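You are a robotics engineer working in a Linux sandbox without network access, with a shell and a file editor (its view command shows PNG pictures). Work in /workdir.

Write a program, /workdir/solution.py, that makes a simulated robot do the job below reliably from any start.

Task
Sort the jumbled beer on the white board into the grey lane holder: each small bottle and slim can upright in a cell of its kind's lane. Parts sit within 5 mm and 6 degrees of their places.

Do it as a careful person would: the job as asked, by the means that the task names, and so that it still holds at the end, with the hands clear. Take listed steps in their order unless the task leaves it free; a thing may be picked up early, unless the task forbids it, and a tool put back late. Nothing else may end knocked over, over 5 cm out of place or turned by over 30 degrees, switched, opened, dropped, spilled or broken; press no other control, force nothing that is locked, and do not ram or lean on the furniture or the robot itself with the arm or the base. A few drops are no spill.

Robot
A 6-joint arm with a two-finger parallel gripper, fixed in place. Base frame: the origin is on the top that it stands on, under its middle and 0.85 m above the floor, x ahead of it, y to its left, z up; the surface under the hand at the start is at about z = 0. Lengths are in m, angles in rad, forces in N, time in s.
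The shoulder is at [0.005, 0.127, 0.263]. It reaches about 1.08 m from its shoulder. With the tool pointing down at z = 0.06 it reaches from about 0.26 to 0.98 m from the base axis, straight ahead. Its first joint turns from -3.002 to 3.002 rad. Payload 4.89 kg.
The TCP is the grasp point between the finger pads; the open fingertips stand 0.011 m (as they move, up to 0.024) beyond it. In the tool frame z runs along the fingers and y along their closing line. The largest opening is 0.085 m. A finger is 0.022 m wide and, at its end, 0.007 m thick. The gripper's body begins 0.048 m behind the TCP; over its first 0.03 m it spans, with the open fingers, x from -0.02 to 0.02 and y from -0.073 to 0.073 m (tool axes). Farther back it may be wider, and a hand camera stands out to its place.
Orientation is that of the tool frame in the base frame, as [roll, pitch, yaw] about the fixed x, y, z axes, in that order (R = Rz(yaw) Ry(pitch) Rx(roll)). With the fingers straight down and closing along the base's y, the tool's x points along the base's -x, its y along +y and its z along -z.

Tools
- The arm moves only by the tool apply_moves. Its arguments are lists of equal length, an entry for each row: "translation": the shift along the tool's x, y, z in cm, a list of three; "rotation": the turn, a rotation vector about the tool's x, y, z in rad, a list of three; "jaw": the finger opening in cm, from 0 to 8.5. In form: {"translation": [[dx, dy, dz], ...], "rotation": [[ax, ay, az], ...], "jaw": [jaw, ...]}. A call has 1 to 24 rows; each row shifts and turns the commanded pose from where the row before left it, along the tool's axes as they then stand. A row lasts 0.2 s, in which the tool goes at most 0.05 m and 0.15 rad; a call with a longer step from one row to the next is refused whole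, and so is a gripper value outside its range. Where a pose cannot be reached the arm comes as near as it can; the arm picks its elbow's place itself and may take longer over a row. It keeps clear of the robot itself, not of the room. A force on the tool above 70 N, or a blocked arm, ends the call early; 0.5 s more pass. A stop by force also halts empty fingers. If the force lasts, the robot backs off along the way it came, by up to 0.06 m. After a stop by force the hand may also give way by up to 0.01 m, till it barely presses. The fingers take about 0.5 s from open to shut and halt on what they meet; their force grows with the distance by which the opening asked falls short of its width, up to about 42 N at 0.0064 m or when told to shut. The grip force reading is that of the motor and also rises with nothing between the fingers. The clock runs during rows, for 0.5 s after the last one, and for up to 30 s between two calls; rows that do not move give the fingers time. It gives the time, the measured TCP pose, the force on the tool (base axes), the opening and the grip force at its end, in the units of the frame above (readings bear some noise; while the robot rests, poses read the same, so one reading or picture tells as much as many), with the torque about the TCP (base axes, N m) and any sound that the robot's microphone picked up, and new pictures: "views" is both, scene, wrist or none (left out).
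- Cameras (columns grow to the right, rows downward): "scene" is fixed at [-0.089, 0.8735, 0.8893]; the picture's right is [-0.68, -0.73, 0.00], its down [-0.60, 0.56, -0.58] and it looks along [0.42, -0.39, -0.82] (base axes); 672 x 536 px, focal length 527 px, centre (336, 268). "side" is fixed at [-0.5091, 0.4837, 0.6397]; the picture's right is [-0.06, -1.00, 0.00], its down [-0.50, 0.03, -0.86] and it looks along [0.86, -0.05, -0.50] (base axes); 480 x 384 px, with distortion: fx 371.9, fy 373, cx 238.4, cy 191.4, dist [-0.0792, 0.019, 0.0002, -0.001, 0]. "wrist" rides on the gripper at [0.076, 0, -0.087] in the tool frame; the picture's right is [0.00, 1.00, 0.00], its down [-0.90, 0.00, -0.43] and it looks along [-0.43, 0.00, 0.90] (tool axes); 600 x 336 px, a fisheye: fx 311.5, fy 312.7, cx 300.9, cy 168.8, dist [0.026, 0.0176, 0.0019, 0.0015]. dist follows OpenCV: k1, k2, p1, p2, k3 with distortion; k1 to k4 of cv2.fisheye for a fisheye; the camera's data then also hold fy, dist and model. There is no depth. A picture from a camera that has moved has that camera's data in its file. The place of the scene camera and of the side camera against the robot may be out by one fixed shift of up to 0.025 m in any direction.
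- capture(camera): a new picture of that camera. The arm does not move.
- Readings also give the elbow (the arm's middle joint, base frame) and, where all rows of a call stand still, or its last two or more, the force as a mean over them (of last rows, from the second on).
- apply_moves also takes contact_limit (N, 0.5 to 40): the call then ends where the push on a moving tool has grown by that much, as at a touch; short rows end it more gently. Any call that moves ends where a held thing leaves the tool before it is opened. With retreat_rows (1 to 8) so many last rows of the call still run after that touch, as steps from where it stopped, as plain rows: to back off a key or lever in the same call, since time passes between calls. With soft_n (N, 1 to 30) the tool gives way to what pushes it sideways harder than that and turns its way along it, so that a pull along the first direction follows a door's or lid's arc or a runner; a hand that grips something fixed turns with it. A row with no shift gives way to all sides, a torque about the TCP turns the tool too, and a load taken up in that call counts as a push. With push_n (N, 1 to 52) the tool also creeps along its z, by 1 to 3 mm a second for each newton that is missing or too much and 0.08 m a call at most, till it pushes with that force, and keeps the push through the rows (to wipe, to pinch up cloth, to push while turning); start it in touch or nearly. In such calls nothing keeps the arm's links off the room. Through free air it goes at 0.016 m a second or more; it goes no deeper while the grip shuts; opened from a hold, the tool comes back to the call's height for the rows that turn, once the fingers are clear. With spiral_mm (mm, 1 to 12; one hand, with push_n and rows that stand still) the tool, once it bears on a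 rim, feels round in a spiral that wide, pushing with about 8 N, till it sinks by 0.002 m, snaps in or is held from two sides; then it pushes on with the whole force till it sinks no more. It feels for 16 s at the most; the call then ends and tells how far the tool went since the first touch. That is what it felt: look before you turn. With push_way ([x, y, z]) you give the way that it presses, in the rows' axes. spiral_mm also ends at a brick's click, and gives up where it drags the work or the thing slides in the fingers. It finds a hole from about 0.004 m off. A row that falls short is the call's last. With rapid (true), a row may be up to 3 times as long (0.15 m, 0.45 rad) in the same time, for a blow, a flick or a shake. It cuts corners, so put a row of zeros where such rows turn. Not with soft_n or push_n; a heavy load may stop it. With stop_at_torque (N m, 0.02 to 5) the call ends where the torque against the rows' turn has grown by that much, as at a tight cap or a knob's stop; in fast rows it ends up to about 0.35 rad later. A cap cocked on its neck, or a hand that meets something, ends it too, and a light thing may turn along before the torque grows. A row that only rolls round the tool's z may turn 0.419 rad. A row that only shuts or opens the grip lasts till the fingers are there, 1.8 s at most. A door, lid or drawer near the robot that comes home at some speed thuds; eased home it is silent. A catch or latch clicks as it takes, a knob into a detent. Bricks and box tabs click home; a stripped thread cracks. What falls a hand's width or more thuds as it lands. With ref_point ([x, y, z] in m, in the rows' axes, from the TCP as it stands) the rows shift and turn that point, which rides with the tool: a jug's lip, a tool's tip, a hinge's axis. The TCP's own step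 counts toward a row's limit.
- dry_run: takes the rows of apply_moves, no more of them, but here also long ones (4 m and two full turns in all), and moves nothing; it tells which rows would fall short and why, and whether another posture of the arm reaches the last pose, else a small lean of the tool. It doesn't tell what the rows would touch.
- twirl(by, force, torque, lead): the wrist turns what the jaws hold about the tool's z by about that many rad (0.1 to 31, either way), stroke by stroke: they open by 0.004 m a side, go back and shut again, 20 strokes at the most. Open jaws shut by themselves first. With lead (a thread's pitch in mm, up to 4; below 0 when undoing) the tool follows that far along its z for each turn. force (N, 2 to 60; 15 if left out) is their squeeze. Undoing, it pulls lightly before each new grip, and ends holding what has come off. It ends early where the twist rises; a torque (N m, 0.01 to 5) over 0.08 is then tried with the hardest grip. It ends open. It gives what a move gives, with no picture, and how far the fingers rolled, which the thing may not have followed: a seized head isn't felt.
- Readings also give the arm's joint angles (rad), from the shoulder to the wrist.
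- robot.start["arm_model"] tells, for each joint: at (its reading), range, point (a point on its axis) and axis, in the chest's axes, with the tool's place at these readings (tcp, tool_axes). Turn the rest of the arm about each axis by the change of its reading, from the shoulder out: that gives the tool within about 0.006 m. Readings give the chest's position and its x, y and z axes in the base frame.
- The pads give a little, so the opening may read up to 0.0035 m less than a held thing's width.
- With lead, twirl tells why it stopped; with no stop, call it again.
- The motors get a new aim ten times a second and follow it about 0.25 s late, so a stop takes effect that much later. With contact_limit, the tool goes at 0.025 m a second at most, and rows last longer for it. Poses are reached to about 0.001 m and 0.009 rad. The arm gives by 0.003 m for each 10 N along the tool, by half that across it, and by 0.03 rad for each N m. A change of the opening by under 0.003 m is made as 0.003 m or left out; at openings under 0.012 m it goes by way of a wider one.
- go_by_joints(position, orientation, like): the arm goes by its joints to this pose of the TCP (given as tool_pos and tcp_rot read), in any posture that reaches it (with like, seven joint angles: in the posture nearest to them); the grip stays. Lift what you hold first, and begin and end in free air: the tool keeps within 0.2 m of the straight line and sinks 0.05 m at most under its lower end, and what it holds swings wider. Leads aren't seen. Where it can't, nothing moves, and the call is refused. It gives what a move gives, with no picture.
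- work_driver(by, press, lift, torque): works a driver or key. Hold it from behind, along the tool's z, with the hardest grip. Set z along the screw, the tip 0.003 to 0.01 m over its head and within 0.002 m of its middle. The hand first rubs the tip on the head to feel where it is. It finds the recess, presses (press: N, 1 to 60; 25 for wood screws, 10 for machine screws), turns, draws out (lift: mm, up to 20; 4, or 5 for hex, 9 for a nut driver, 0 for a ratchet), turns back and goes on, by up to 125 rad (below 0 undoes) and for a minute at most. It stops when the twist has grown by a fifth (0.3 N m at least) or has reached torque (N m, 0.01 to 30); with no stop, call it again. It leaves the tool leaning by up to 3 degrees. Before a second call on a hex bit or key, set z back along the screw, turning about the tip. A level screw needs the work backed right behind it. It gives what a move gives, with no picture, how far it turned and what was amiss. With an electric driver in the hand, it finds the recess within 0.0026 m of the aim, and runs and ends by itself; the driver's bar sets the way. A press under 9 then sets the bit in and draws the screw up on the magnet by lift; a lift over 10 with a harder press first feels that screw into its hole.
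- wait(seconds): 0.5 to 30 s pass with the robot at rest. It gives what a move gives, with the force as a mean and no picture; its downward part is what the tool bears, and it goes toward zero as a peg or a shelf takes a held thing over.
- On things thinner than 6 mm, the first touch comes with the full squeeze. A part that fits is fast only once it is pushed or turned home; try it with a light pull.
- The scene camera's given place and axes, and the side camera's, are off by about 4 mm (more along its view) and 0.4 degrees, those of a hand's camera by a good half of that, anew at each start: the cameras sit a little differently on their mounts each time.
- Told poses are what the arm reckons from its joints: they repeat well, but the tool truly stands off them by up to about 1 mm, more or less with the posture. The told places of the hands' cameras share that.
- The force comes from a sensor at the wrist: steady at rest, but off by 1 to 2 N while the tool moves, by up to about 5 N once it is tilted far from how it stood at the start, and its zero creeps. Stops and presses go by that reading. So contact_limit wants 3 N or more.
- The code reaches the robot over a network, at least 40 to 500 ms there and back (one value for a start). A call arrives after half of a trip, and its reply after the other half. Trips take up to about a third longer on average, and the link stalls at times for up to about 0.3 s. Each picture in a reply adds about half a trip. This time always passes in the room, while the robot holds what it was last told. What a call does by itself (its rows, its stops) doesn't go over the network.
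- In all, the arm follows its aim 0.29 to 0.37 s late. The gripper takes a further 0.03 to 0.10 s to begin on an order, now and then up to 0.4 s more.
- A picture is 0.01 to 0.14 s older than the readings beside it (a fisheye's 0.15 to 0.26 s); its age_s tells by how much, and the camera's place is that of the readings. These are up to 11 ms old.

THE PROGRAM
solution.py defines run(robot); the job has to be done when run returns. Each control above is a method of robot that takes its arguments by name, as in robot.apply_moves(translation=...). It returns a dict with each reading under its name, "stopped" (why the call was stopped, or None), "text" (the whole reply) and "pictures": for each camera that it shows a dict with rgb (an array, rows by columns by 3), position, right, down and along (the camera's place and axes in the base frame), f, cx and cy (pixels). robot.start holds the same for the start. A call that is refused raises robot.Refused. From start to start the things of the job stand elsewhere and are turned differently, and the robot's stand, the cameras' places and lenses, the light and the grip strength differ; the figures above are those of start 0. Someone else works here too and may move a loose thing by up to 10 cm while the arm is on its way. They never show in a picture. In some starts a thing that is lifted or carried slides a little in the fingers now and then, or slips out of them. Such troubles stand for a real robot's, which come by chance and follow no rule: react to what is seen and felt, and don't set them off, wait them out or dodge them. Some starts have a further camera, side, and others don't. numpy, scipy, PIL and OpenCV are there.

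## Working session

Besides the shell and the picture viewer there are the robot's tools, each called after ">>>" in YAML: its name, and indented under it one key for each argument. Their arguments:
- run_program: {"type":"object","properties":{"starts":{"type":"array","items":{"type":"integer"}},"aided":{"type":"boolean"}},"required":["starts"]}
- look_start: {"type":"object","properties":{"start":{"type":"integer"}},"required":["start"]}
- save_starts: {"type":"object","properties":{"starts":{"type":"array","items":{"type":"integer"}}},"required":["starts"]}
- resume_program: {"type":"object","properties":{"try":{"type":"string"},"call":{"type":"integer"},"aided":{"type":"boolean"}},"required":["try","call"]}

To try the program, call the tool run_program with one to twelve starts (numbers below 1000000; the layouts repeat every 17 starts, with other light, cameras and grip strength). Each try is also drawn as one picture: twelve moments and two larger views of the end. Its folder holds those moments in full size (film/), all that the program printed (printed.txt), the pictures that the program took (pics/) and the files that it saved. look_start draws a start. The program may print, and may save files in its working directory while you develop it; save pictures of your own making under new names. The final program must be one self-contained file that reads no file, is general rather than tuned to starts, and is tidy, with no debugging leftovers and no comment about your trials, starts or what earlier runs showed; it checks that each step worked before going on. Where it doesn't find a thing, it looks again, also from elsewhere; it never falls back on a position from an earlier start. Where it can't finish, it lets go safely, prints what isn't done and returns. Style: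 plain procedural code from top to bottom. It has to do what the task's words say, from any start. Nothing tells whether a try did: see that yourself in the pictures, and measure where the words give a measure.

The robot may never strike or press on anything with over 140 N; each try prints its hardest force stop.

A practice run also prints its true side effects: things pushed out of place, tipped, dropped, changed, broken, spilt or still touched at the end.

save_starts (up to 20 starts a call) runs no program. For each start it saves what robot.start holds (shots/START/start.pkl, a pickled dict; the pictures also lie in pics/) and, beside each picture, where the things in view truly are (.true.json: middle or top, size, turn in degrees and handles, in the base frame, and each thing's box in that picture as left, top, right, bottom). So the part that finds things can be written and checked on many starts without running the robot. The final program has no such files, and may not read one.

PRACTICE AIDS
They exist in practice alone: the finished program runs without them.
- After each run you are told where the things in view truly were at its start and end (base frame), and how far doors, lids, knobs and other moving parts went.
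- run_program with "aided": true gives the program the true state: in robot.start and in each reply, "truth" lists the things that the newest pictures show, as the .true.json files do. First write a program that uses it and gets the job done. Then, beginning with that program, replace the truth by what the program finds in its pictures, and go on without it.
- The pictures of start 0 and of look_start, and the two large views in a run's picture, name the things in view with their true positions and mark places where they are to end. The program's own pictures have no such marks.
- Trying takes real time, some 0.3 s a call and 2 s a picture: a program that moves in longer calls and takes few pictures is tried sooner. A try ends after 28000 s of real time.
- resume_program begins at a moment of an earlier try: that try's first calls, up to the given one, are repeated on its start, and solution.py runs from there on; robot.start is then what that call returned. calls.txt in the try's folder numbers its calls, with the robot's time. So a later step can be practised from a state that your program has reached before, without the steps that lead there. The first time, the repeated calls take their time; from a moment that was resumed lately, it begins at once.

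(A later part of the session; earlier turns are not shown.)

```bash
cd /workdir && cat src/c_plan.py src/e_motion.py
```

```text
# ---------------------------------------------------------------- planning

HEADINGS = np.arange(24) * np.pi / 12
CARRY_LEVELS = (0.05, 0.085, 0.125, 0.168, 0.21)
TRAVEL_LEVELS = (0.225, 0.27, 0.33)
OVER_ITEMS = np.concatenate([RACK, [[-0.15, *STORE[1:], 0.0, 0.19]]])
RELEASE = 0.011


def raised(poses, balls, level):
    return shifted(poses, np.maximum(level + room["origin"][2] - lowest(poses, balls), 0)[:, None] * UP)


def backed_off(poses, back, rise):
    """The poses after a retreat by rise: the first part along back, the rest straight up."""
    return shifted(poses, min(rise, 0.1) * back + max(rise - 0.1, 0) * UP)


def shaft_clearance(poses, back, width, items):
    """The clearance of the empty hand at these poses and on its way back from them to over all items."""
    balls = hand_balls(width)
    gaps = clearance(poses, balls, items)
    for rise in (0.012, 0.025, 0.045, 0.07, 0.1, 0.135, 0.17, 0.2):
        higher = backed_off(poses, back, rise)
        rows = (gaps > 0) & (higher[:, 2] < 0.265 + room["origin"][2])
        if rows.any():
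            gaps[rows] = np.minimum(gaps[rows], clearance(higher[rows], balls, items))
    return gaps


def tightness(gaps):
    return np.where(gaps > 0.003, 400 * np.maximum(0.01 - gaps, 0) + 20 * np.maximum(0.03 - gaps, 0), np.inf)


def grasp_pose(item, grasp, heading=None):
    """The tool pose of a grasp, which gives a line to close along, a pitch against the item's axis and a height on it."""
    across = unit(grasp["across"] - (grasp["across"] @ item["axis"]) * item["axis"])
    frame = np.column_stack([np.cross(across, item["axis"]), across, item["axis"]])
    point = item["foot"] + grasp["height"] * item["axis"] + grasp["shallow"] * grasp["back"]
    return pose_of(point, frame @ Rotation.from_euler("y", np.pi + grasp["pitch"]).as_matrix(), heading)


def top_grasps(item):
    bottle, grasps = item["kind"] == "bottle", []
    width = 2 * (CAP_RADIUS if bottle else RADIUS[item["kind"]])
    for heading in HEADINGS:
        for pitch in (0, -0.1, 0.1, -0.2, 0.2, -0.35, 0.35, -0.5, 0.5, -0.7, 0.7):
            for depth in (0.004, -0.005) if bottle else (0.011 + 0.008 * abs(pitch),):
                grasps.append(dict(across=np.array([-np.sin(heading), np.cos(heading), 0]), back=UP, pitch=pitch, shallow=0.0,
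                                   height=LENGTH[item["kind"]] - depth, width=width, opening=width + (0.026 if bottle else 0.02),
                                   cost=4 * abs(pitch) + 1.5 * (depth < 0)))
    return grasps


def side_grasps(item):
    width, grasps = 2 * RADIUS[item["kind"]], []
    for roll in (0, -0.2, 0.2, -0.35, 0.35):
        level = unit(np.cross(UP, item["axis"]))
        across = np.cos(roll) * level + np.sin(roll) * np.cross(item["axis"], level)
        for side in (-1, 1):
            for slant in (0.7, 0.5, 0.3, 0.1, -0.1):
                for height in (0.075,) if item["kind"] == "bottle" else (0.1, 0.08, 0.06):
                    for room_left in (0.024, 0.013):
                        grasps.append(dict(across=side * across, back=np.cross(item["axis"], across), pitch=side * (slant - np.pi / 2),
                                           shallow=0.005 + 0.022 * abs(roll), height=height, width=width, opening=width + room_left,
                                           cost=abs(slant - 0.5) + 12 * abs(height - 0.08) + 3 * abs(roll) + (room_left < 0.02)))
    return grasps


def find_grasps(item, others):
    """The ways to take hold of the item that leave room for the hand, cheapest first."""
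    lying = lean(item) > 0.8
    grasps = side_grasps(item) if lying else top_grasps(item)
    poses = np.array([grasp_pose(item, grasp) for grasp in grasps])
    costs, openings, backs = (np.array([grasp[key] for grasp in grasps], float) for key in ("cost", "opening", "back"))
    for opening in set(openings):
        rows = openings == opening
        costs[rows] += tightness(shaft_clearance(poses[rows], backs[rows], opening, others + [item] * lying))
    return [dict(grasps[i], pose=poses[i], cost=costs[i]) for i in np.argsort(costs) if np.isfinite(costs[i])]


def free_cells(kind, others):
    """The empty cells of a lane as (cost, foot); cheap are those that leave the other cells and lying items in reach."""
    cells = []
    for index, (lane, x, y) in enumerate(CELLS):
        foot = cell_foot(index)
        probe = (foot + np.outer([0.01, 0.05, 0.09, 0.13], UP)).astype(np.float32)
        if lane == kind and all(item_distance(probe, other).min() > RADIUS[kind] + 0.002 for other in others):
            hinders = sum(max(0, 0.1 - np.linalg.norm((along(other, 1.5) - foot)[:2])) for other in others if lean(other) > 0.8)
            cells.append((40 * x + 25 * abs(y) + 60 * hinders, foot))
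    return [(cost - min(cost for cost, _ in cells), foot) for cost, foot in cells]


def free_spots(item, others):
    """Roomy places on the board where an item can stand for a while, as (cost, foot)."""
    local = grid((BOARD[0] + 0.05, BOARD[1] - 0.05, BOARD[2] + 0.06, BOARD[3] - 0.05), 0.015).reshape(-1, 3) + BOARD_Z * UP
    feet = to_base(local)
    gaps = box_distance(local.astype(np.float32), RACK[2:])
    for other in others:
        gaps = np.minimum(gaps, item_distance((feet + 0.03 * UP).astype(np.float32), other))
    costs = 40 * np.maximum(0.07 - gaps, 0) + 5 * np.linalg.norm(feet - along(item, 0.5), axis=1) + 10 * (local[:, 0] - 0.17) ** 2
    costs[(gaps < 0.045) | ~in_reach(np.column_stack([feet + 0.25 * UP, 0 * feet]))] = np.inf
    spots = []
    while len(spots) < 12 and np.isfinite(costs.min()):
        best = costs.argmin()
        spots.append((costs[best], feet[best]))
        costs[np.linalg.norm(feet - feet[best], axis=1) < 0.06] = np.inf
    return spots


def setting_pose(load, foot, heading):
    """The tool pose with this heading at which the load stands upright on foot."""
    pose = np.zeros(np.shape(heading) + (6,))
    pose[..., 3], pose[..., 4], pose[..., 5] = heading, np.arcsin(load["axis"][1]), np.arctan2(load["axis"][0], -load["axis"][2])
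    pose[..., :3] = foot - axes_of(pose) @ load["foot"]
    return pose


def find_settings(load, width, places, others):
    """The ways to stand the load on one of the places that leave room for the hand."""
    headings = np.arange(-12, 24) * np.pi / 12 + np.arctan2(room["turn"][1, 0], room["turn"][0, 0])
    poses = np.concatenate([setting_pose(load, foot, headings) for _, foot in places])
    costs = np.repeat([cost for cost, _ in places], len(headings))
    costs = costs + tightness(shaft_clearance(poses, UP, width + RELEASE, others))
    return [dict(pose=poses[i], foot=places[i // len(headings)][1], cost=costs[i]) for i in np.nonzero(np.isfinite(costs))[0]]


def find_layings(load, grasp, places, others):
    """The ways to lay a lying load down again on one of the places, so that it is easy to stand up from there."""
    item, ways = placed(load, grasp["pose"]), []
    for cost, foot in places:
        for turn in np.arange(-11, 12) * np.pi / 12:
            pose = grasp["pose"] + [0, 0, 0, turn, 0, 0]
            pose[:3] += foot + RADIUS[item["kind"]] * UP - along(placed(load, pose), 0.5)
            axis = axes_of(pose) @ load["axis"]
            retake = pose_of(foot + 0.033 * UP, axes_of(np.array([0, 0, 0, np.arctan2(axis[1], axis[0]), 0, 0.6])))
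            ways.append(dict(pose=pose, retake=retake, foot=placed(load, pose)["foot"], cost=cost))
    poses, retakes = (np.array([way[key] for way in ways]) for key in ("pose", "retake"))
    costs = tightness(clearance(poses, item_balls(load), others, RACK[2:]))
    costs += tightness(shaft_clearance(poses, UP, grasp["width"] + RELEASE, others)) + tightness(shaft_clearance(retakes, UP, 0.077, others))
    return [dict(way, cost=way["cost"] + cost) for way, cost in zip(ways, costs) if np.isfinite(cost)]


def find_carry(start, goal, load, width, others):
    """Corner poses from where the load rests to just over the goal, or None."""
    balls = np.concatenate([hand_balls(width), item_balls(load)])
    clear = shifted(start, 0.012 * UP)
    ways = []
    for aside in [np.zeros(3)] + [0.03 * np.array([np.cos(t), np.sin(t), 0]) for t in HEADINGS[::3]]:
        lifted = raised(shifted(clear, aside)[None], balls, CARRY_LEVELS[0] + 0.03 * aside.any())[0]
        way = [clear, shifted(clear, aside), lifted] if aside.any() else [lifted]
        gaps = clearance(np.concatenate([line(a, b) for a, b in zip([clear] + way, way)]), balls, others, RACK[5:])
        ways.append((min(gaps.min(), 0.005) + 0.3 * min(gaps.mean(), 0.015) - 0.001 * aside.any(), way))
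        if gaps.min() > 0.005 or within(HOLDER, to_rack(start[:3]), 0.02):
            break
    way = max(ways, key=lambda entry: entry[0])[1]
    route = find_route(way[-1], raised(goal[None], balls, CARRY_LEVELS[0])[0], balls, others, CARRY_LEVELS)
    return route and way + route[1:]


def plan_move(item, grasps, places, others, worst, lay=False):
    """The cheapest way found to bring the item to one of the places; None if there is none within the worst cost."""
    options, settings, counts = [], {}, {}
    for grasp in grasps if places else []:
        key = (round(grasp["pitch"], 2), grasp["height"], lay and id(grasp))
        counts[key] = counts.get(key, 0) + 1
        if grasp["cost"] < worst and counts[key] <= 3 and (key in settings or len(settings) < 10):
            load = carried(item, grasp["pose"])
            if key not in settings:
                settings[key] = find_layings(load, grasp, places, others) if lay else find_settings(load, grasp["width"], places, others)
            options += [(grasp["cost"] + setting["cost"] + 0.15 * abs(setting["pose"][3] - grasp["pose"][3]), grasp, setting, load)
                        for setting in settings[key]]
    failed = []
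    for cost, grasp, setting, load in sorted(options, key=lambda option: option[0]):
        both = np.append(grasp["pose"], setting["pose"])
        if cost > worst or len(failed) >= 5:
            break
        if all(np.abs((both - other) / np.tile([0.05, 0.05, 0.05, 0.9, 0.3, 0.3], 2)).max() > 1 for other in failed):
            if not lay:
                setting = dict(setting, pose=setting_pose(load, setting["foot"], setting["pose"][3]))
            carry = find_carry(grasp["pose"], setting["pose"], load, grasp["width"], others)
            cost += 15 * max(lowest(np.array(carry), item_balls(load)).max() - 0.09, 0) if carry else np.inf
            if cost <= worst:
                return dict(item=item, grasp=grasp, setting=setting, carry=carry, cost=cost, lay=lay)
            failed.append(both)
    return None


def plan_next():
    """A plan for the item that is best dealt with next: into a cell, or first upright onto a free spot. Else None."""
    items = room["items"]
    loose = [item for item in items if not is_sorted(item) and item.get("tries", 0) < 6]
    lying = [along(item, 1.0) for item in loose if lean(item) > 0.8]

    def urgency(item):
        hinders = min([np.linalg.norm(along(item, 0.5) - top) for top in lying], default=0)
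        return item.get("tries", 0) // 2, not item.get("stood"), lean(item) < 0.8, hinders

    grasps = {}
    for worst in (4, 6, 9, 40):
        for item in sorted(loose, key=urgency):
            others = [other for other in items if other is not item]
            if id(item) not in grasps:
                grasps[id(item)] = find_grasps(item, others)
            upright = lean(item) < 0.07
            plan = upright and plan_move(item, grasps[id(item)], free_cells(item["kind"], others), others, worst)
            if not plan and (not upright or worst > 4 and not item.get("stood")):
                plan = plan_move(item, grasps[id(item)], free_spots(item, others), others, worst)
            if not plan and worst > 9 and lean(item) > 0.8:
                plan = plan_move(item, grasps[id(item)], free_spots(item, others), others, worst, lay=True)
            if plan:
                return plan
    return None


# ---------------------------------------------------------------- moving

class Upset(Exception):
    """A step did not go as planned; the room has to be looked at again."""


def read(reply):
    heading = reply["joint angles"][0] - reply["joint angles"][6]
    arm["pose"] = pose_of(np.array(reply["tool_pos"], float), Rotation.from_euler("xyz", reply["tcp_rot"]).as_matrix(), heading)
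    arm["reply"] = reply
    return reply


def rows_for(poses, jaw):
    poses = np.concatenate([[arm["aim"]], poses])
    axes = axes_of(poses)
    shifts = np.einsum("nji,nj->ni", axes[:-1], np.diff(poses[:, :3], axis=0))
    turns = Rotation.from_matrix(axes[:-1].transpose(0, 2, 1) @ axes[1:]).as_rotvec()
    return dict(translation=(100 * shifts).tolist(), rotation=turns.tolist(), jaw=[100 * jaw] * len(shifts))


def send(poses, **options):
    """Takes the tool through these poses, a row each. True if it got to the last; else the aim is where it stopped."""
    for first in range(0, len(poses), 24):
        part = np.array(poses[first:first + 24])
        reply = read(arm["robot"].apply_moves(**rows_for(part, arm["jaw"]), **options))
        off = arm["pose"] - part[-1]
        if reply["stopped"] or np.abs(off / [0.008, 0.008, 0.008, 0.06, 0.06, 0.06]).max() > 1:
            arm["aim"] = arm["pose"].copy()
            return False
        arm["aim"] = part[-1] + 0.25 * off * (np.abs(reply["ft_force"]).max() < 12)
    return True


def eased(start, end, step):
    """Row poses from start to end that set off and arrive gently."""
    change = end - start
    count = int(np.ceil(1.5 * max(np.linalg.norm(change[:3]) / step, np.abs(change[3:]).sum() / min(4.5 * step, 0.14)))) + 1
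    share = np.arange(1, count + 1) / count
    return list(start + (share ** 2 * (3 - 2 * share))[:, None] * change)


def follow(corners, step):
    """Goes through the corner poses in free air."""
    corners = list(corners)
    while corners:
        poses = []
        while corners:
            start = poses[-1] if poses else arm["aim"]
            piece = eased(start, corners[0], step) + [corners[0]]
            if len(piece) > 24:
                corners.insert(0, (start + corners[0]) / 2)
            elif len(poses) + len(piece) > 24:
                break
            else:
                poses += piece
                corners.pop(0)
        if not send(poses):
            if not arm["reply"]["stopped"]:
                room["shunned"].append(poses[-1])
            raise Upset(arm["reply"]["stopped"] or "the arm fell short of a pose")


def feel_to(goal, step, force):
    """Goes straight to the goal; False if it touches something before."""
    return send(line(arm["aim"], goal, step)[1:], contact_limit=force)


def set_jaw(width):
    """Moves the fingers and gives the opening that they end at."""
    arm["jaw"] = min(width, OPEN)
    send([arm["aim"]] * 4)
    return arm["reply"]["gripper_width"]


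def confirm(corners):
    """Asks the robot whether it can go through the corner poses, and remembers a pose that it can't take."""
    poses = []
    for corner in corners:
        start = poses[-1] if poses else arm["aim"]
        poses += list(np.linspace(start, corner, 2 + int(np.linalg.norm((corner - start) * [4, 4, 4, 1, 1, 1]))))[1:]
    try:
        text = arm["robot"].dry_run(**rows_for(poses[:24], arm["jaw"]))["text"]
    except arm["robot"].Refused:
        return True
    short = re.search(r"fall short: rows? (\d+)", text)
    if short:
        room["shunned"].append(poses[int(short.group(1)) - 1])
    return not short


def travel(goal, jaw=OPEN):
    """Takes the empty hand to the goal, over all items. False if there is no way."""
    balls = hand_balls(OPEN)
    for _ in range(3):
        route = find_route(arm["aim"], goal, balls, [], TRAVEL_LEVELS, OVER_ITEMS)
        if not route:
            break
        if confirm(route[1:]):
            arm["jaw"] = jaw
            follow(route[1:], 0.045)
            return True
    return False
```

```bash
cd /workdir && cat src/f_job.py dev/aided.py dev/build_aided.sh dev/truth.py dev/cam.py dev/plansim.py
```

```text
# ---------------------------------------------------------------- the job

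def over(pose, back):
    """The poses on the way back from a grasp or a release to where the empty hand is over all items."""
    corner = backed_off(pose, back, 0.1)
    top = raised(corner[None], hand_balls(OPEN), 0.205)[0]
    return [corner, top] if top[2] > corner[2] else [raised(pose[None], hand_balls(OPEN), 0.205)[0]]


def withdraw(back):
    way = over(arm["aim"], back)
    follow([shifted(arm["aim"], 0.004 * back)] + way, 0.025)


def take(plan):
    """Looks at the item from close by, grasps it and gives it as the load in the hand."""
    item, grasp = plan["item"], plan["grasp"]
    way = over(grasp["pose"], grasp["back"])
    if not travel(way[-1], OPEN):
        room["shunned"].append(way[-1])
        raise Upset("no way to the " + item["kind"])
    if not confirm(way[::-1][1:] + [grasp["pose"]] + plan["carry"] + [plan["setting"]["pose"]]):
        return None
    item["tries"] = item.get("tries", 0) + 1
    arm["back"] = grasp["back"]
    before = along(item, 0.5)
    check_items([look()], item)
    near = backed_off(grasp_pose(item, grasp, grasp["pose"][3]), grasp["back"], 0.045 if lean(item) < 0.8 else 0.065)
    arm["jaw"] = grasp["opening"]
    follow([pose for pose in way[::-1][1:] if pose[2] > near[2]] + [near], 0.025)
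    check_items([look()], item)
    if np.linalg.norm(along(item, 0.5) - before) > 0.006:
        withdraw(grasp["back"])
        return None
    pose = grasp_pose(item, grasp, grasp["pose"][3])
    follow([backed_off(pose, grasp["back"], 0.035 if lean(item) < 0.8 else 0.055)], 0.025)
    if not feel_to(pose, 0.005, 5):
        raise Upset("the fingers touched something")
    check_items([look()], item)
    load = carried(item, arm["pose"])
    load["foot"][1] -= along(load, grasp["height"] / LENGTH[item["kind"]])[1]
    if abs(set_jaw(0) - grasp["width"]) > 0.005:
        raise Upset("the fingers did not close on the " + item["kind"])
    return load


def set_down(load, setting, lay):
    """Lowers the load until it rests on its place."""
    aside = np.zeros(3)
    for _ in range(5):
        goal = setting["pose"] if lay else setting_pose(load, setting["foot"], setting["pose"][3])
        follow([shifted(goal, aside + 0.014 * UP)], 0.008)
        aside[:2] += (placed(load, shifted(goal, aside))["foot"] - placed(load, arm["pose"])["foot"])[:2] * 0
        touched = not feel_to(shifted(goal, aside - 0.008 * UP), 0.002, 6)
        left = arm["pose"][2] - goal[2]
        log("set_down", touched, round(left * 1000, 1), arm["reply"]["ft_force"], arm["reply"]["torque"])
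        if touched and left < 0.0035:
            return
        follow([shifted(arm["aim"], 0.008 * UP)], 0.008)
        load = measure_load(load)
    raise Upset("the " + load["kind"] + " would not go down")


def move_item(plan):
    item, grasp = plan["item"], plan["grasp"]
    load = take(plan)
    if load is None:
        return
    room["items"] = [other for other in room["items"] if other is not item]
    offset = (arm["aim"] - grasp["pose"]) * [1, 1, 0, 1, 1, 1]
    follow([plan["carry"][0] + offset], 0.01)
    arm["back"] = UP
    load = measure_load(load)
    follow(plan["carry"][1:], 0.025)
    load = measure_load(load)
    set_down(load, plan["setting"], plan["lay"])
    item.update(placed(load, arm["pose"]), stood=not plan["lay"])
    item["foot"][2] = plan["setting"]["foot"][2]
    room["items"].append(item)
    set_jaw(grasp["width"] + RELEASE)
    withdraw(UP)
    check_items([look()], item)


import pickle, time
LOG=open('log.txt','w')
def log(*a): print(round(arm['reply']['time_s'],1),*a,file=LOG,flush=True)
np.set_printoptions(precision=4,suppress=True,linewidth=200)
REC=[]
class Proxy:
    def __init__(s,r): s.r=r; s.Refused=r.Refused; s.start=r.start; s.n=0; s.last={}
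    def __getattr__(s,name):
        def call(**kw):
            r=getattr(s.r,name)(**kw); s.n+=1
            if r.get('truth'): arm['truth']=r['truth']
            REC.append(dict(n=s.n,name=name,kw=kw,jaw=arm.get('jaw'),reply={k:v for k,v in r.items() if k!='pictures'}))
            if r.get('stopped') and 'as much as was asked' not in r['stopped']: log('  #',s.n,'STOP',r['stopped'][:150])
            if name=='dry_run' and 'every row' not in r['text']: log('  #',s.n,'DRY',r['text'][:300])
            extra=[k for k in r if k not in ('stopped','text','time_s','tool_pos','tcp_rot','ft_force','torque','gripper_width','finger_force','joint angles','elbow','mean force','pictures','truth','chest position','chest axes','taken') and not k.startswith(('joints allow','stopped in'))]
            if extra and name!='dry_run': log('  #',s.n,{k:r[k] for k in extra})
            return r
        return call
def look():
    return arm['robot'].capture(camera='wrist')
def true_items(): return items_of(arm['truth'])
def match(it,T):
    c=[t for t in T if t['kind']==it['kind']]
    return min(c,key=lambda t:np.linalg.norm(along(t,.5)-along(it,.5))) if c else None
def check_items(views,target):
    T=true_items()
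    for it in room['items']:
        t=match(it,T)
        d=np.linalg.norm(along(t,.5)-along(it,.5)) if t else 1
        if d>0.004 or (t and abs(t['axis']@it['axis'])<0.99):
            log('item differs',it['kind'],along(it,.5),t and along(t,.5),t and t['axis'],len(T))
        if d>0.02 or abs(t['axis']@it['axis'])<0.95:
            if len(T)==16 or it is target: raise Upset('moved')
        elif it is target or d>0.002:
            ax=t['axis'] if t['axis']@it['axis']>0 else -t['axis']
            it.update(foot=along(t,.5)-ax*LENGTH[it['kind']]/2,axis=ax)
def measure_load(load):
    look(); now=placed(load,arm['pose'])
    tt=min([t for t in arm['truth'] if KIND.get(t['name'])==load['kind']],key=lambda t:np.linalg.norm(t['centre']-along(now,.5)))
    d=np.array(tt['centre'])-along(now,.5)
    log('load off',np.round(d*1000,1),'tilt',tt['tilt'],round(np.degrees(lean(now))),'w',arm['reply']['gripper_width'],arm['reply']['finger_force'],'#',arm['robot'].n)
    if np.linalg.norm(d)>0.04: raise Upset('lost')
    if np.linalg.norm(d)>0.0025: now['foot']=now['foot']+d; return carried(now,arm['pose'])
    return load
def survey():
    arm['robot'].capture(camera='scene'); look()
    T=true_items(); log('survey',len(T))
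    old=room.get('items',[])
    for t in T:
        o=match(t,old)
        if o and np.linalg.norm(along(t,.5)-along(o,.5))<0.01: t['tries']=o.get('tries',0)
        else: log('  new',t['kind'],along(t,.5),t['axis'])
    room['items']=T
def run(robot):
    arm.update(robot=Proxy(robot),jaw=OPEN,truth=robot.start['truth'],back=UP); read(robot.start); arm['aim']=arm['pose'].copy()
    room.update(origin=np.array([0.2615,0.476,0]),turn=np.eye(3),shunned=[],items=[])
    ups=0
    try:
        log(travel(np.array([.36,.48,.42,0,0,.3])))
        survey()
        for step in range(60):
            plan=plan_next()
            if not plan: break
            it=plan['item']; log('PLAN',it['kind'],along(it,.5),'g',plan['grasp']['pose'],'->',plan['setting']['pose'],round(plan['cost'],1),'#',arm['robot'].n)
            try: move_item(plan)
            except Upset as e:
                log('UPSET',e,arm['pose'],arm['reply']['gripper_width']); ups+=1
                look(); arm['robot'].capture(camera='scene')
                for t in arm['truth']:
                    if np.linalg.norm(np.array(t['centre'])[:2]-arm['pose'][:2])<0.12: log('     ',t)
                if ups>5: break
                set_jaw(max(arm['reply']['gripper_width']+0.012,0.06)); 
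                if lowest(arm['aim'][None],hand_balls(OPEN))[0]<0.2: withdraw(arm['back'])
                travel(np.array([.36,.48,.42,0,0,.3])); survey()
        travel(np.array([.36,.48,.42,0,0,.3])); survey()
        print('sorted',sum(map(is_sorted,room['items'])),'upsets',ups,'time',arm['reply']['time_s'])
    finally:
        pickle.dump(REC,open('rec.pkl','wb'))
cd /workdir; sed -n '/^KIND/,/^def layout/p' dev/truth.py | head -n -1 > /tmp/tr.py; cat src/a_head.py src/b_geom.py src/c_plan.py src/e_motion.py src/f_job.py /tmp/tr.py dev/aided.py > solution.py && python3 -c "import solution"; date
import numpy as np, json, glob
KIND={'small pilsner bottle':'bottle','slim wheat can':'wheat','slim lager can':'lager'}
def items_of(truth):
    out=[]
    for t in truth:
        if t['name'] not in KIND: continue
        k=KIND[t['name']]; L=0.175 if k=='bottle' else 0.134
        c=np.array(t['centre'],float); tilt=np.radians(t['tilt'])
        if t['tilt']>60: a=np.radians(t['yaw']-90); ax=np.array([np.cos(a)*np.sin(tilt),np.sin(a)*np.sin(tilt),np.cos(tilt)])
        if t['tilt']>60:
            if np.hypot(c[0]-.172,c[1]-.777)<.02 and ax[1]>0: ax=-ax
        elif t['tilt']>6: ax=np.array([0,np.sin(tilt),np.cos(tilt)])
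        else: ax=np.array([0,0,1.])
        if t['tilt']==0: c[2]=t['foot_top_z'][0]+L/2
        if t['tilt']==90 and abs(c[2]-0.035)<0.0011 and k!='bottle': c[2]=0.0355
        out.append(dict(kind=k,foot=c-ax*L/2,axis=ax))
    return out
def layout(s):
    T={}
    for f in glob.glob(f'/workdir/shots/{s}/pics/*.true.json'):
        for t in json.load(open(f))['things']: T[(t['name'],tuple(t['centre']))]=t
    return items_of(list(T.values()))
import numpy as np, cv2, json, glob, pickle
from scipy.spatial.transform import Rotation as Rot
from scipy.optimize import least_squares
def load(path):
    c=json.load(open(path.replace('.png','.json'))); c['rgb']=cv2.imread(path)[:,:,::-1].copy(); c['name']=path
    for k in ('position','right','down','along'): c[k]=np.array(c[k],float)
    return c
def frame(c,m=None):
    R=np.stack([c['right'],c['down'],c['along']],1); u,_,vt=np.linalg.svd(R); R=u@vt; p=c['position']
    if m is not None:
        p=p+R@m[:3]; R=R@Rot.from_rotvec(m[3:6]).as_matrix()
    return p,R
def proj(c,X,m=None):
    p,R=frame(c,m); q=(np.asarray(X,float)-p)@R
    fy=c.get('fy',c['f'])
    if c.get('model')=='fisheye':
        r=np.hypot(q[...,0],q[...,1])+1e-12; t=np.arctan2(r,q[...,2]); k=c['dist']; t2=t*t
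        s=t*(1+t2*(k[0]+t2*(k[1]+t2*(k[2]+t2*k[3]))))/r
        return np.stack([c['cx']+c['f']*s*q[...,0],c['cy']+fy*s*q[...,1]],-1)
    x=q[...,0]/q[...,2]; y=q[...,1]/q[...,2]
    if 'dist' in c:
        k=c['dist']; r2=x*x+y*y; d=1+r2*(k[0]+r2*(k[1]+r2*k[4])); x,y=x*d+2*k[2]*x*y+k[3]*(r2+2*x*x),y*d+k[2]*(r2+2*y*y)+2*k[3]*x*y
    return np.stack([c['cx']+c['f']*x,c['cy']+fy*y],-1)
def ray(c,uv,m=None):
    p,R=frame(c,m); uv=np.asarray(uv,float)
    x=(uv[...,0]-c['cx'])/c['f']; y=(uv[...,1]-c['cy'])/c.get('fy',c['f'])
    if c.get('model')=='fisheye':
        d=np.hypot(x,y)+1e-12; t=d.copy(); k=c['dist']
        for _ in range(12):
            t2=t*t; t=d/(1+t2*(k[0]+t2*(k[1]+t2*(k[2]+t2*k[3]))))
        v=np.stack([x/d*np.sin(t),y/d*np.sin(t),np.cos(t)],-1)
    else:
        v=np.stack([x,y,np.ones_like(x)],-1); v/=np.linalg.norm(v,axis=-1,keepdims=True)
    return p,v@R.T
def tri(obs,m=None):
    A=np.zeros((3,3));b=np.zeros(3)
    for c,uv in obs:
        p,d=ray(c,uv,m if c.get('model')=='fisheye' else None); P=np.eye(3)-np.outer(d,d); A+=P; b+=P@p
    X=np.linalg.solve(A,b)
    return X,[np.round(proj(c,X,m if c.get('model')=='fisheye' else None)-uv,1) for c,uv in obs]
def ortho(c,z,box,res,m=None):
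    xs=np.arange(box[1],box[0],-res); ys=np.arange(box[3],box[2],-res)
    X=np.stack(np.broadcast_arrays(xs[:,None],ys[None],z),-1)
    uv=proj(c,X,m).astype(np.float32)
    return cv2.remap(c['rgb'],uv[...,0],uv[...,1],cv2.INTER_CUBIC)
import sys,time,numpy as np
sys.path.insert(0,'/workdir/dev')
from truth import *
for p in ('a_head','b_geom','c_plan'): exec(compile(open(f'/workdir/src/{p}.py').read(),p,'exec'))
np.set_printoptions(precision=3,suppress=True,linewidth=200)
def sim(items,verbose=True):
    room.update(origin=np.array([0.2615,0.476,0]),turn=np.eye(3),shunned=[],items=items)
    gmin=1; n=0; T=time.time(); worst=0; high=0
    while True:
        t=time.time(); plan=plan_next()
        if not plan: break
        it=plan['item']; g=plan['grasp']; s=plan['setting']; load=carried(it,g['pose'])
        balls=np.concatenate([hand_balls(g['width']),item_balls(load)])
        lv=lowest(np.array(plan['carry']),balls); others=[o for o in items if o is not it]
        g1=shaft_clearance(g['pose'][None],g['back'],g['opening'],others)[0]; g2=shaft_clearance(s['pose'][None],UP,g['width']+.011,others)[0]
        if verbose: print(f"{it['kind']:6} {along(it,.5)[:2]} lean{lean(it):.1f} h{g['pose'][3]:5.2f} r{g['pose'][4]:5.2f} p{g['pose'][5]:5.2f} H{g['height']:.3f} o{g['opening']:.3f} gap{g1*1e3:3.0f} -> {s['foot'][:2]} h{s['pose'][3]:5.2f} p{s['pose'][5]:5.2f} gap{g2*1e3:3.0f} cost{plan['cost']:4.1f} n{len(lv)} lev{lv.max():.3f} {time.time()-t:.1f}s")
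        new=placed(load,s['pose']); it.update(foot=new['foot'],axis=new['axis'],stood=True); n+=1; worst=max(worst,plan['cost']); high+=lv.max()>0.13; gmin=min(gmin,g1,g2)
        if n>40: break
    left=[(i['kind'],along(i,.5)) for i in items if not is_sorted(i)]
    print(len(items),'items',n,'moves left',left,'worst',round(worst,1),'high',high,"gmin",round(gmin*1e3,1),round(time.time()-T),'s')
if __name__=='__main__':
    for s in sys.argv[2:]: sim(layout(int(s)),sys.argv[1]=='v')
```

```bash
cd /workdir && cat dev/mont.py dev/wire.py; ls runs/007_start3 runs/007_start3/pics | head -60; cat runs/007_start3/pics/*001*.json | head -40; ls runs/007_start3/*.py 2>/dev/null
```

```text
import sys,cv2,numpy as np,os
def mont(files,out,cols=3,scale=1.0,gain=1.0):
    ims=[]
    for f in files:
        im=cv2.imread(f) if isinstance(f,str) else f
        im=cv2.resize(im,None,fx=scale,fy=scale,interpolation=cv2.INTER_CUBIC if scale>1 else cv2.INTER_AREA)
        im=np.clip(im.astype(float)*gain,0,255).astype(np.uint8)
        if isinstance(f,str): cv2.putText(im,os.path.basename(f),(4,14),0,0.5,(0,255,255),1)
        ims.append(im)
    h=max(i.shape[0] for i in ims); w=max(i.shape[1] for i in ims)
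    rows=(len(ims)+cols-1)//cols
    M=np.zeros((rows*h,cols*w,3),np.uint8)
    for k,i in enumerate(ims): M[k//cols*h:k//cols*h+i.shape[0],k%cols*w:k%cols*w+i.shape[1]]=i
    cv2.imwrite(out,M)
if __name__=='__main__':
    mont(sys.argv[4:],sys.argv[1],int(sys.argv[2]),float(sys.argv[3]))
from cam import *
def wire(c,boxes,m=None,s=1.5,gain=1.4,pts=()):
    im=cv2.resize(c['rgb'][:,:,::-1],None,fx=s,fy=s,interpolation=cv2.INTER_CUBIC); im=np.clip(im*gain,0,255).astype(np.uint8)
    p,R=frame(c,m)
    for b in boxes:
        lo,hi=np.array(b[0::2]),np.array(b[1::2])
        for ax in range(3):
            for i in (0,1):
                for j in (0,1):
                    X=np.zeros((60,3)); X[:,ax]=np.linspace(lo[ax],hi[ax],60); o=[k for k in range(3) if k!=ax]
                    X[:,o[0]]=(lo,hi)[i][o[0]]; X[:,o[1]]=(lo,hi)[j][o[1]]
                    q=(X-p)@R; X=X[q[:,2]>0.3*np.linalg.norm(q,axis=1)]
                    if len(X)>1: cv2.polylines(im,[np.round(((proj(c,X,m)+.5)*s-.5)*8).astype(np.int32)],False,(0,0,255),1,cv2.LINE_AA,3)
    for X in pts: cv2.circle(im,tuple(np.round((proj(c,X,m)+.5)*s-.5).astype(int)),2,(255,0,255),-1)
    return im
def resect(c,path):
    th=json.load(open(path.replace('.png','.true.json')))['things']
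    def f(m):
        e=[]
        for o in th:
            if o['tilt']!=0: continue
            Rz=Rot.from_euler('z',o['yaw'],degrees=True).as_matrix()
            X=np.array([[a,b,d] for a in(-.5,.5) for b in(-.5,.5) for d in(-.5,.5)])*o['size']@Rz.T+o['centre']
            uv=proj(c,X,m); b=np.array(o['box'],float)
            if b.min()>1 and b[2]<c['rgb'].shape[1]-2 and b[3]<c['rgb'].shape[0]-2: e+=list(np.r_[uv.min(0),uv.max(0)]-b)
        return np.r_[e,m[:3]/0.02,m[3:]/0.01]
    r=least_squares(f,np.zeros(6),loss='soft_l1'); return r.x,np.std(r.fun)
runs/007_start3:
calls.txt
film
film.png
pics
printed.txt
solution.py
truth.pkl

runs/007_start3/pics:
000_scene.json
000_scene.png
000_side.json
000_side.png
000_wrist.json
000_wrist.png
005_wrist.json
005_wrist.png
007_wrist.json
007_wrist.png
009_wrist.json
009_wrist.png
012_wrist.json
012_wrist.png
014_wrist.json
014_wrist.png
017_wrist.json
017_wrist.png
019_wrist.json
019_wrist.png
021_wrist.json
021_wrist.png
024_wrist.json
024_wrist.png
027_wrist.json
027_wrist.png
029_wrist.json
029_wrist.png
runs/007_start3/solution.pycat: 'runs/007_start3/pics/*001*.json': No such file or directory
```

View /workdir/start0/pics/000_scene.png

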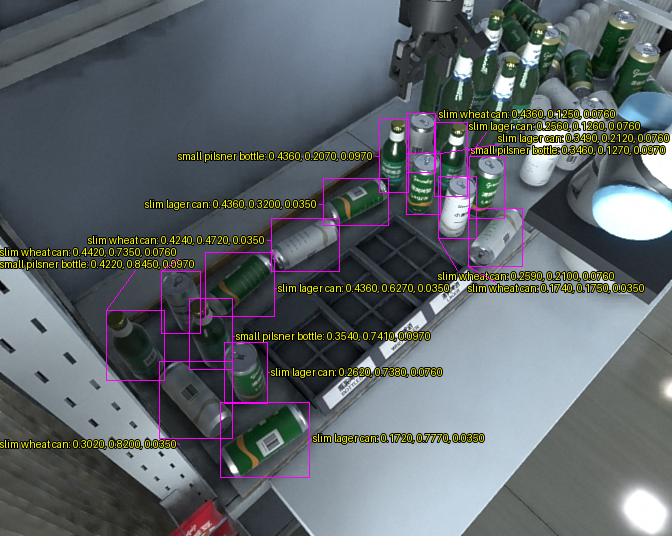

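```bash
cd /workdir && cat runs/007_start3/solution.py | tail -30; python3 dev/mont.py /tmp/m.png 3 1.0 $(ls runs/007_start3/pics/*wrist.png); cat runs/007_start3/pics/005_wrist.json
```

```text
def note(r):
    S['r']=r; S['p']=np.array(r['tool_pos']); S['R']=Rot.from_euler('xyz',r['tcp_rot']).as_matrix(); return r
def down(yaw,tilt=0.0):
    return Rot.from_euler('z',yaw).as_matrix()@np.diag([-1.,1,-1])@Rot.from_euler('y',tilt).as_matrix()
def move(robot,p,R,jaw=8.5,step=0.04,turn=0.13,views='none',**kw):
    p=np.array(p,float)
    while True:
        p0,R0=S['p'],S['R']
        rv=Rot.from_matrix(R0.T@R).as_rotvec()
        n=max(1,int(np.ceil(max(np.linalg.norm(p-p0)/step,np.linalg.norm(rv)/turn))))
        T=[];Q=[];Rc=R0
        for i in range(min(n,24)):
            T.append(list(Rc.T@(p-p0)/n*100)); Q.append(list(rv/n)); Rc=Rc@Rot.from_rotvec(rv/n).as_matrix()
        r=note(robot.apply_moves(translation=T,rotation=Q,jaw=[jaw]*len(T),views=views if n<=24 else 'none',**kw))
        if n<=24 or r['stopped']: return r
def err(p,R):
    return np.round((S['p']-p)*1000,1), np.round(Rot.from_matrix(S['R']@R.T).as_rotvec(),4)
def run(robot):
    note(robot.start)
    p=S['p']
    if p[0]<0.3:
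        move(robot,[0.1,0.6,0.3],down(0)); move(robot,[0.3,0.55,0.3],down(0))
    else:
        move(robot,[p[0],p[1],0.37],down(0)); move(robot,[0.40,0.40,0.35],down(0))
    for x,y,z,h,t in [(.34,.40,.35,0,.35),(.34,.22,.37,0,.35),(.47,.19,.37,0,.2),(.47,.37,.33,0,.2),(.47,.56,.33,0,.2),(.47,.75,.33,0,.2),(.32,.76,.35,0,.35),(.32,.58,.35,0,.35),
                      (.30,.476,.2,0,.2),(.26,.52,.23,1.57,.2),(.24,.50,.23,3.0,.1)]:
        R=down(h,t); r=move(robot,[x,y,z],R)
        print(err(np.array([x,y,z]),R),r['stopped'])
        r=robot.capture(camera='wrist')
    pickle.dump(r['truth'],open('truth.pkl','wb'))
{"position": [0.2991, 0.4002, 0.4589], "right": [0.003, 1.0, 0.0018], "down": [0.9953, -0.0031, 0.0966], "along": [0.0966, 0.0015, -0.9953], "f": 311.5, "cx": 300.9, "cy": 168.8, "fy": 312.7, "dist": [0.026, 0.0176, 0.0019, 0.0015], "model": "fisheye", "age_s": 0.226}
```

View /tmp/m.png

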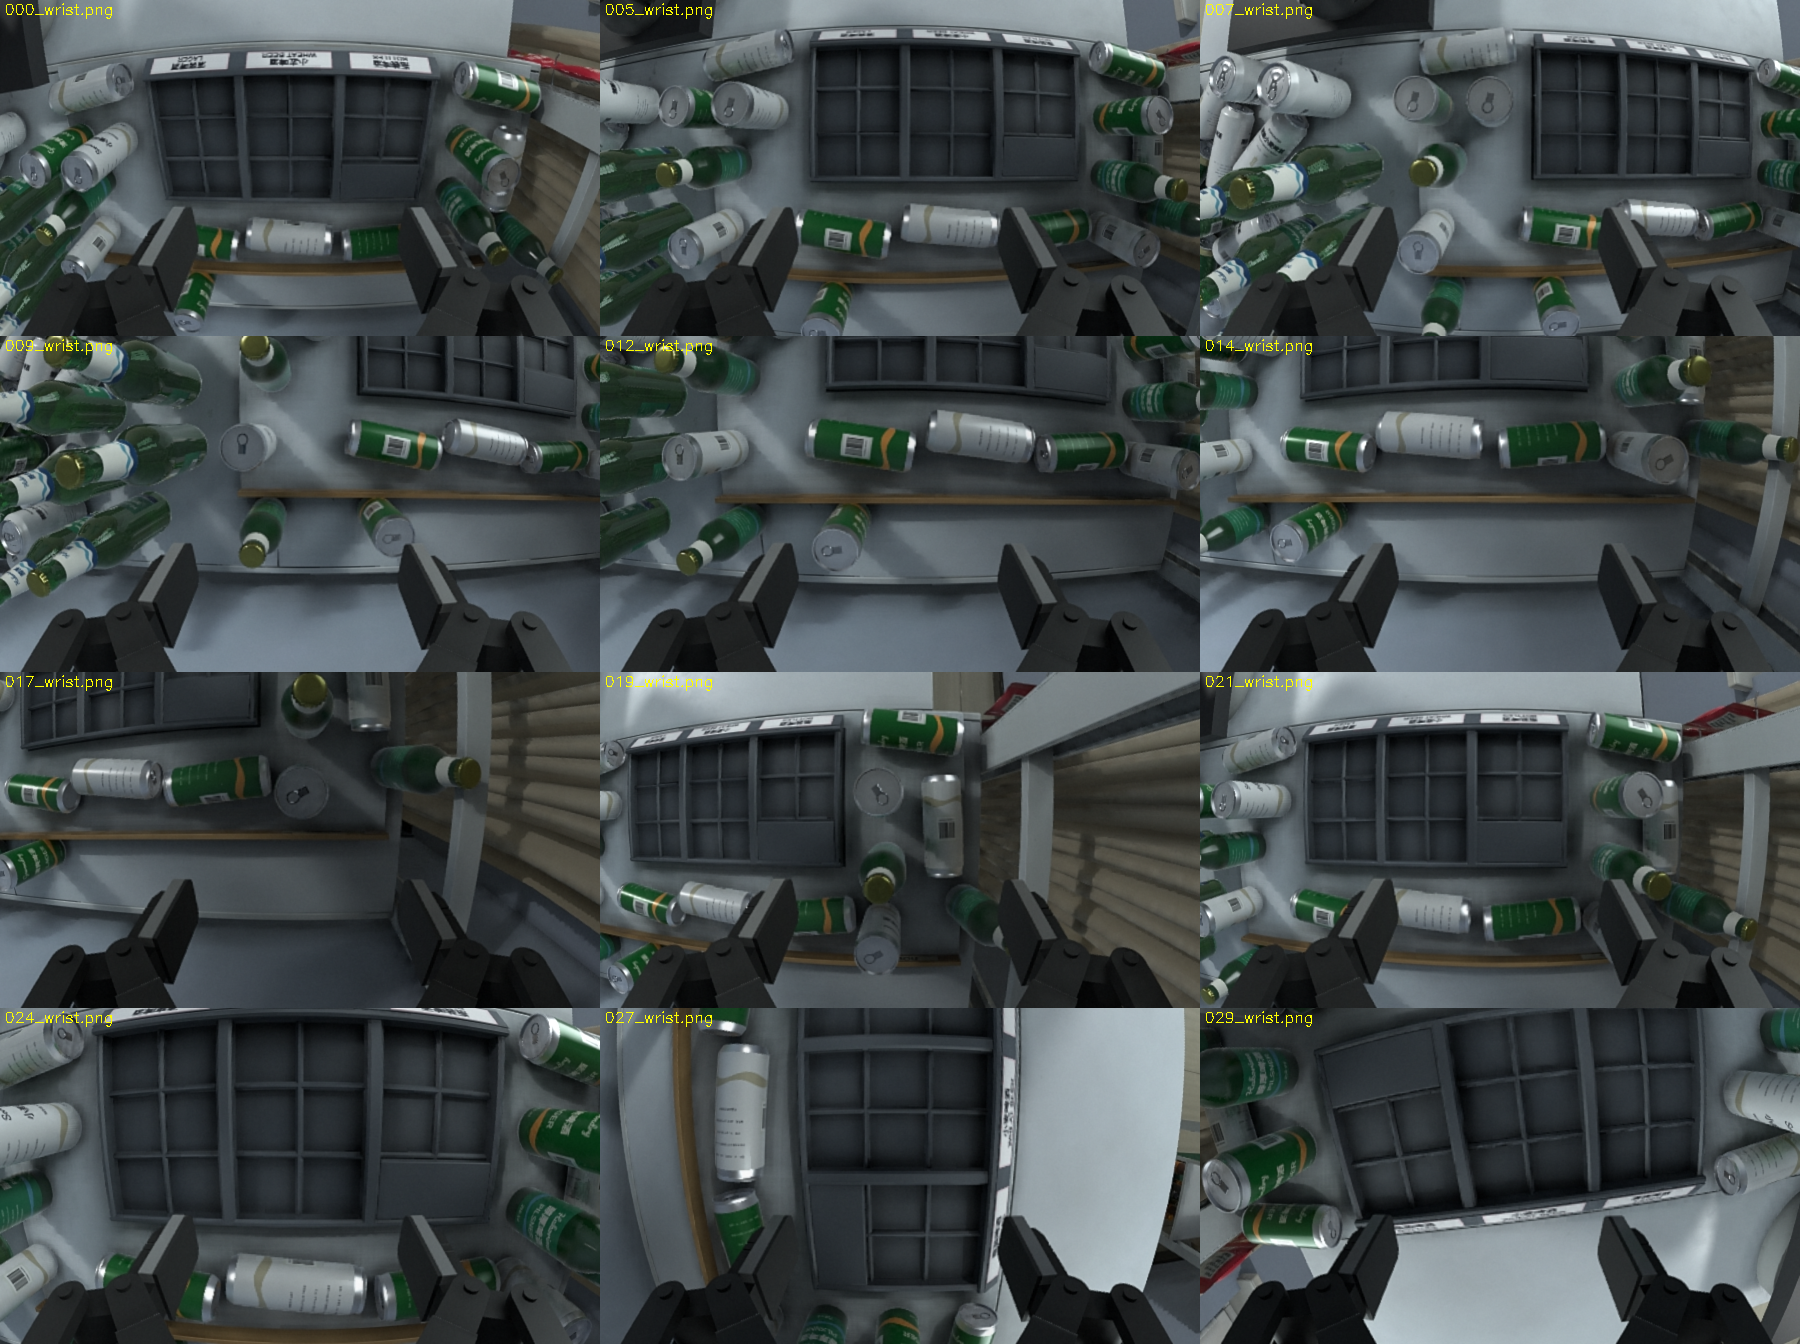

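```bash
cd /workdir && tail -n 12 runs/009_start10/printed.txt | cut -c1-400; grep -v "hardest press" runs/009_start5/log.txt | head -24 | cut -c1-220; ls runs/009_start5/pics/*wrist.png | head -30 | xargs -n1 basename | tr '\n' ' '
```

```text
sorted 16 upsets 3 time 1169.2
4.9 True
4.9 survey 16
4.9   new bottle [0.436  0.207  0.0965] [0. 0. 1.]
4.9   new bottle [0.346  0.109  0.0965] [0. 0. 1.]
4.9   new bottle [0.439  0.768  0.0965] [0. 0. 1.]
4.9   new bottle [0.354  0.741  0.0965] [0. 0. 1.]
4.9   new wheat [0.545 0.729 0.067] [0. 0. 1.]
4.9   new wheat [0.259 0.21  0.076] [0. 0. 1.]
4.9   new wheat [0.424  0.472  0.0355] [0.1045 0.9945 0.    ]
4.9   new wheat [0.174  0.175  0.0355] [-0.1392  0.9903  0.    ]
4.9   new wheat [0.302  0.82   0.0355] [0.9986 0.0523 0.    ]
4.9   new wheat [0.436 0.105 0.076] [0. 0. 1.]
4.9   new lager [0.349 0.212 0.076] [0. 0. 1.]
4.9   new lager [0.256 0.126 0.076] [0. 0. 1.]
4.9   new lager [0.262 0.738 0.076] [0. 0. 1.]
4.9   new lager [0.436  0.627  0.0355] [ 0.1045 -0.9945  0.    ]
4.9   new lager [0.436  0.32   0.0355] [-0.1564 -0.9877  0.    ]
4.9   new lager [0.172  0.777  0.0355] [-0.1219 -0.9925 -0.    ]
4.9 PLAN lager [0.436  0.627  0.0355] g [ 0.4374  0.6141  0.0405 -1.4661  0.      0.7   ] -> [ 0.4352  0.6237  0.089   0.2618 -0.     -0.8708] 1.2 # 4
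25.1 load off [ 0.2 -0.2 -0. ] tilt 90 90 w 0.0528 29.8 # 17
39.5 load off [-0.5  0.2 -0.8] tilt 0 0 w 0.0528 29.6 # 22
44.7 set_down True 0.3 [1.7, -3.2, -3.1] [0.28, 0.07, 0.37]
50.4 PLAN lager [0.44  0.625 0.076] g [ 0.44   0.625  0.132 -0.     0.    -0.   ] -> [ 0.1975  0.3735  0.136   0.      0.     -0.    ] 0.0 # 27
65.2 load off [ 0.4  0.  -0. ] tilt 0 0 w 0.0528 29.6 # 39
000_wrist.png 004_wrist.png 010_wrist.png 012_wrist.png 016_wrist.png 019_wrist.png 026_wrist.png 033_wrist.png 037_wrist.png 040_wrist.png 043_wrist.png 047_wrist.png 051_wrist.png 058_wrist.png 064_wrist.png 067_wrist.png 070_wrist.png 074_wrist.png 080_wrist.png 086_wrist.png 091_wrist.png 093_wrist.png 096_wrist.png 100_wrist.png 105_wrist.png 111_wrist.png 117_wrist.png 119_wrist.png 122_wrist.png 126_wrist.png 
```

```bash
cd /workdir && python3 dev/mont.py /tmp/m.png 3 1.0 $(ls runs/009_start5/pics/*wrist.png | sed -n 3,14p)
```

```text
(no output)
```

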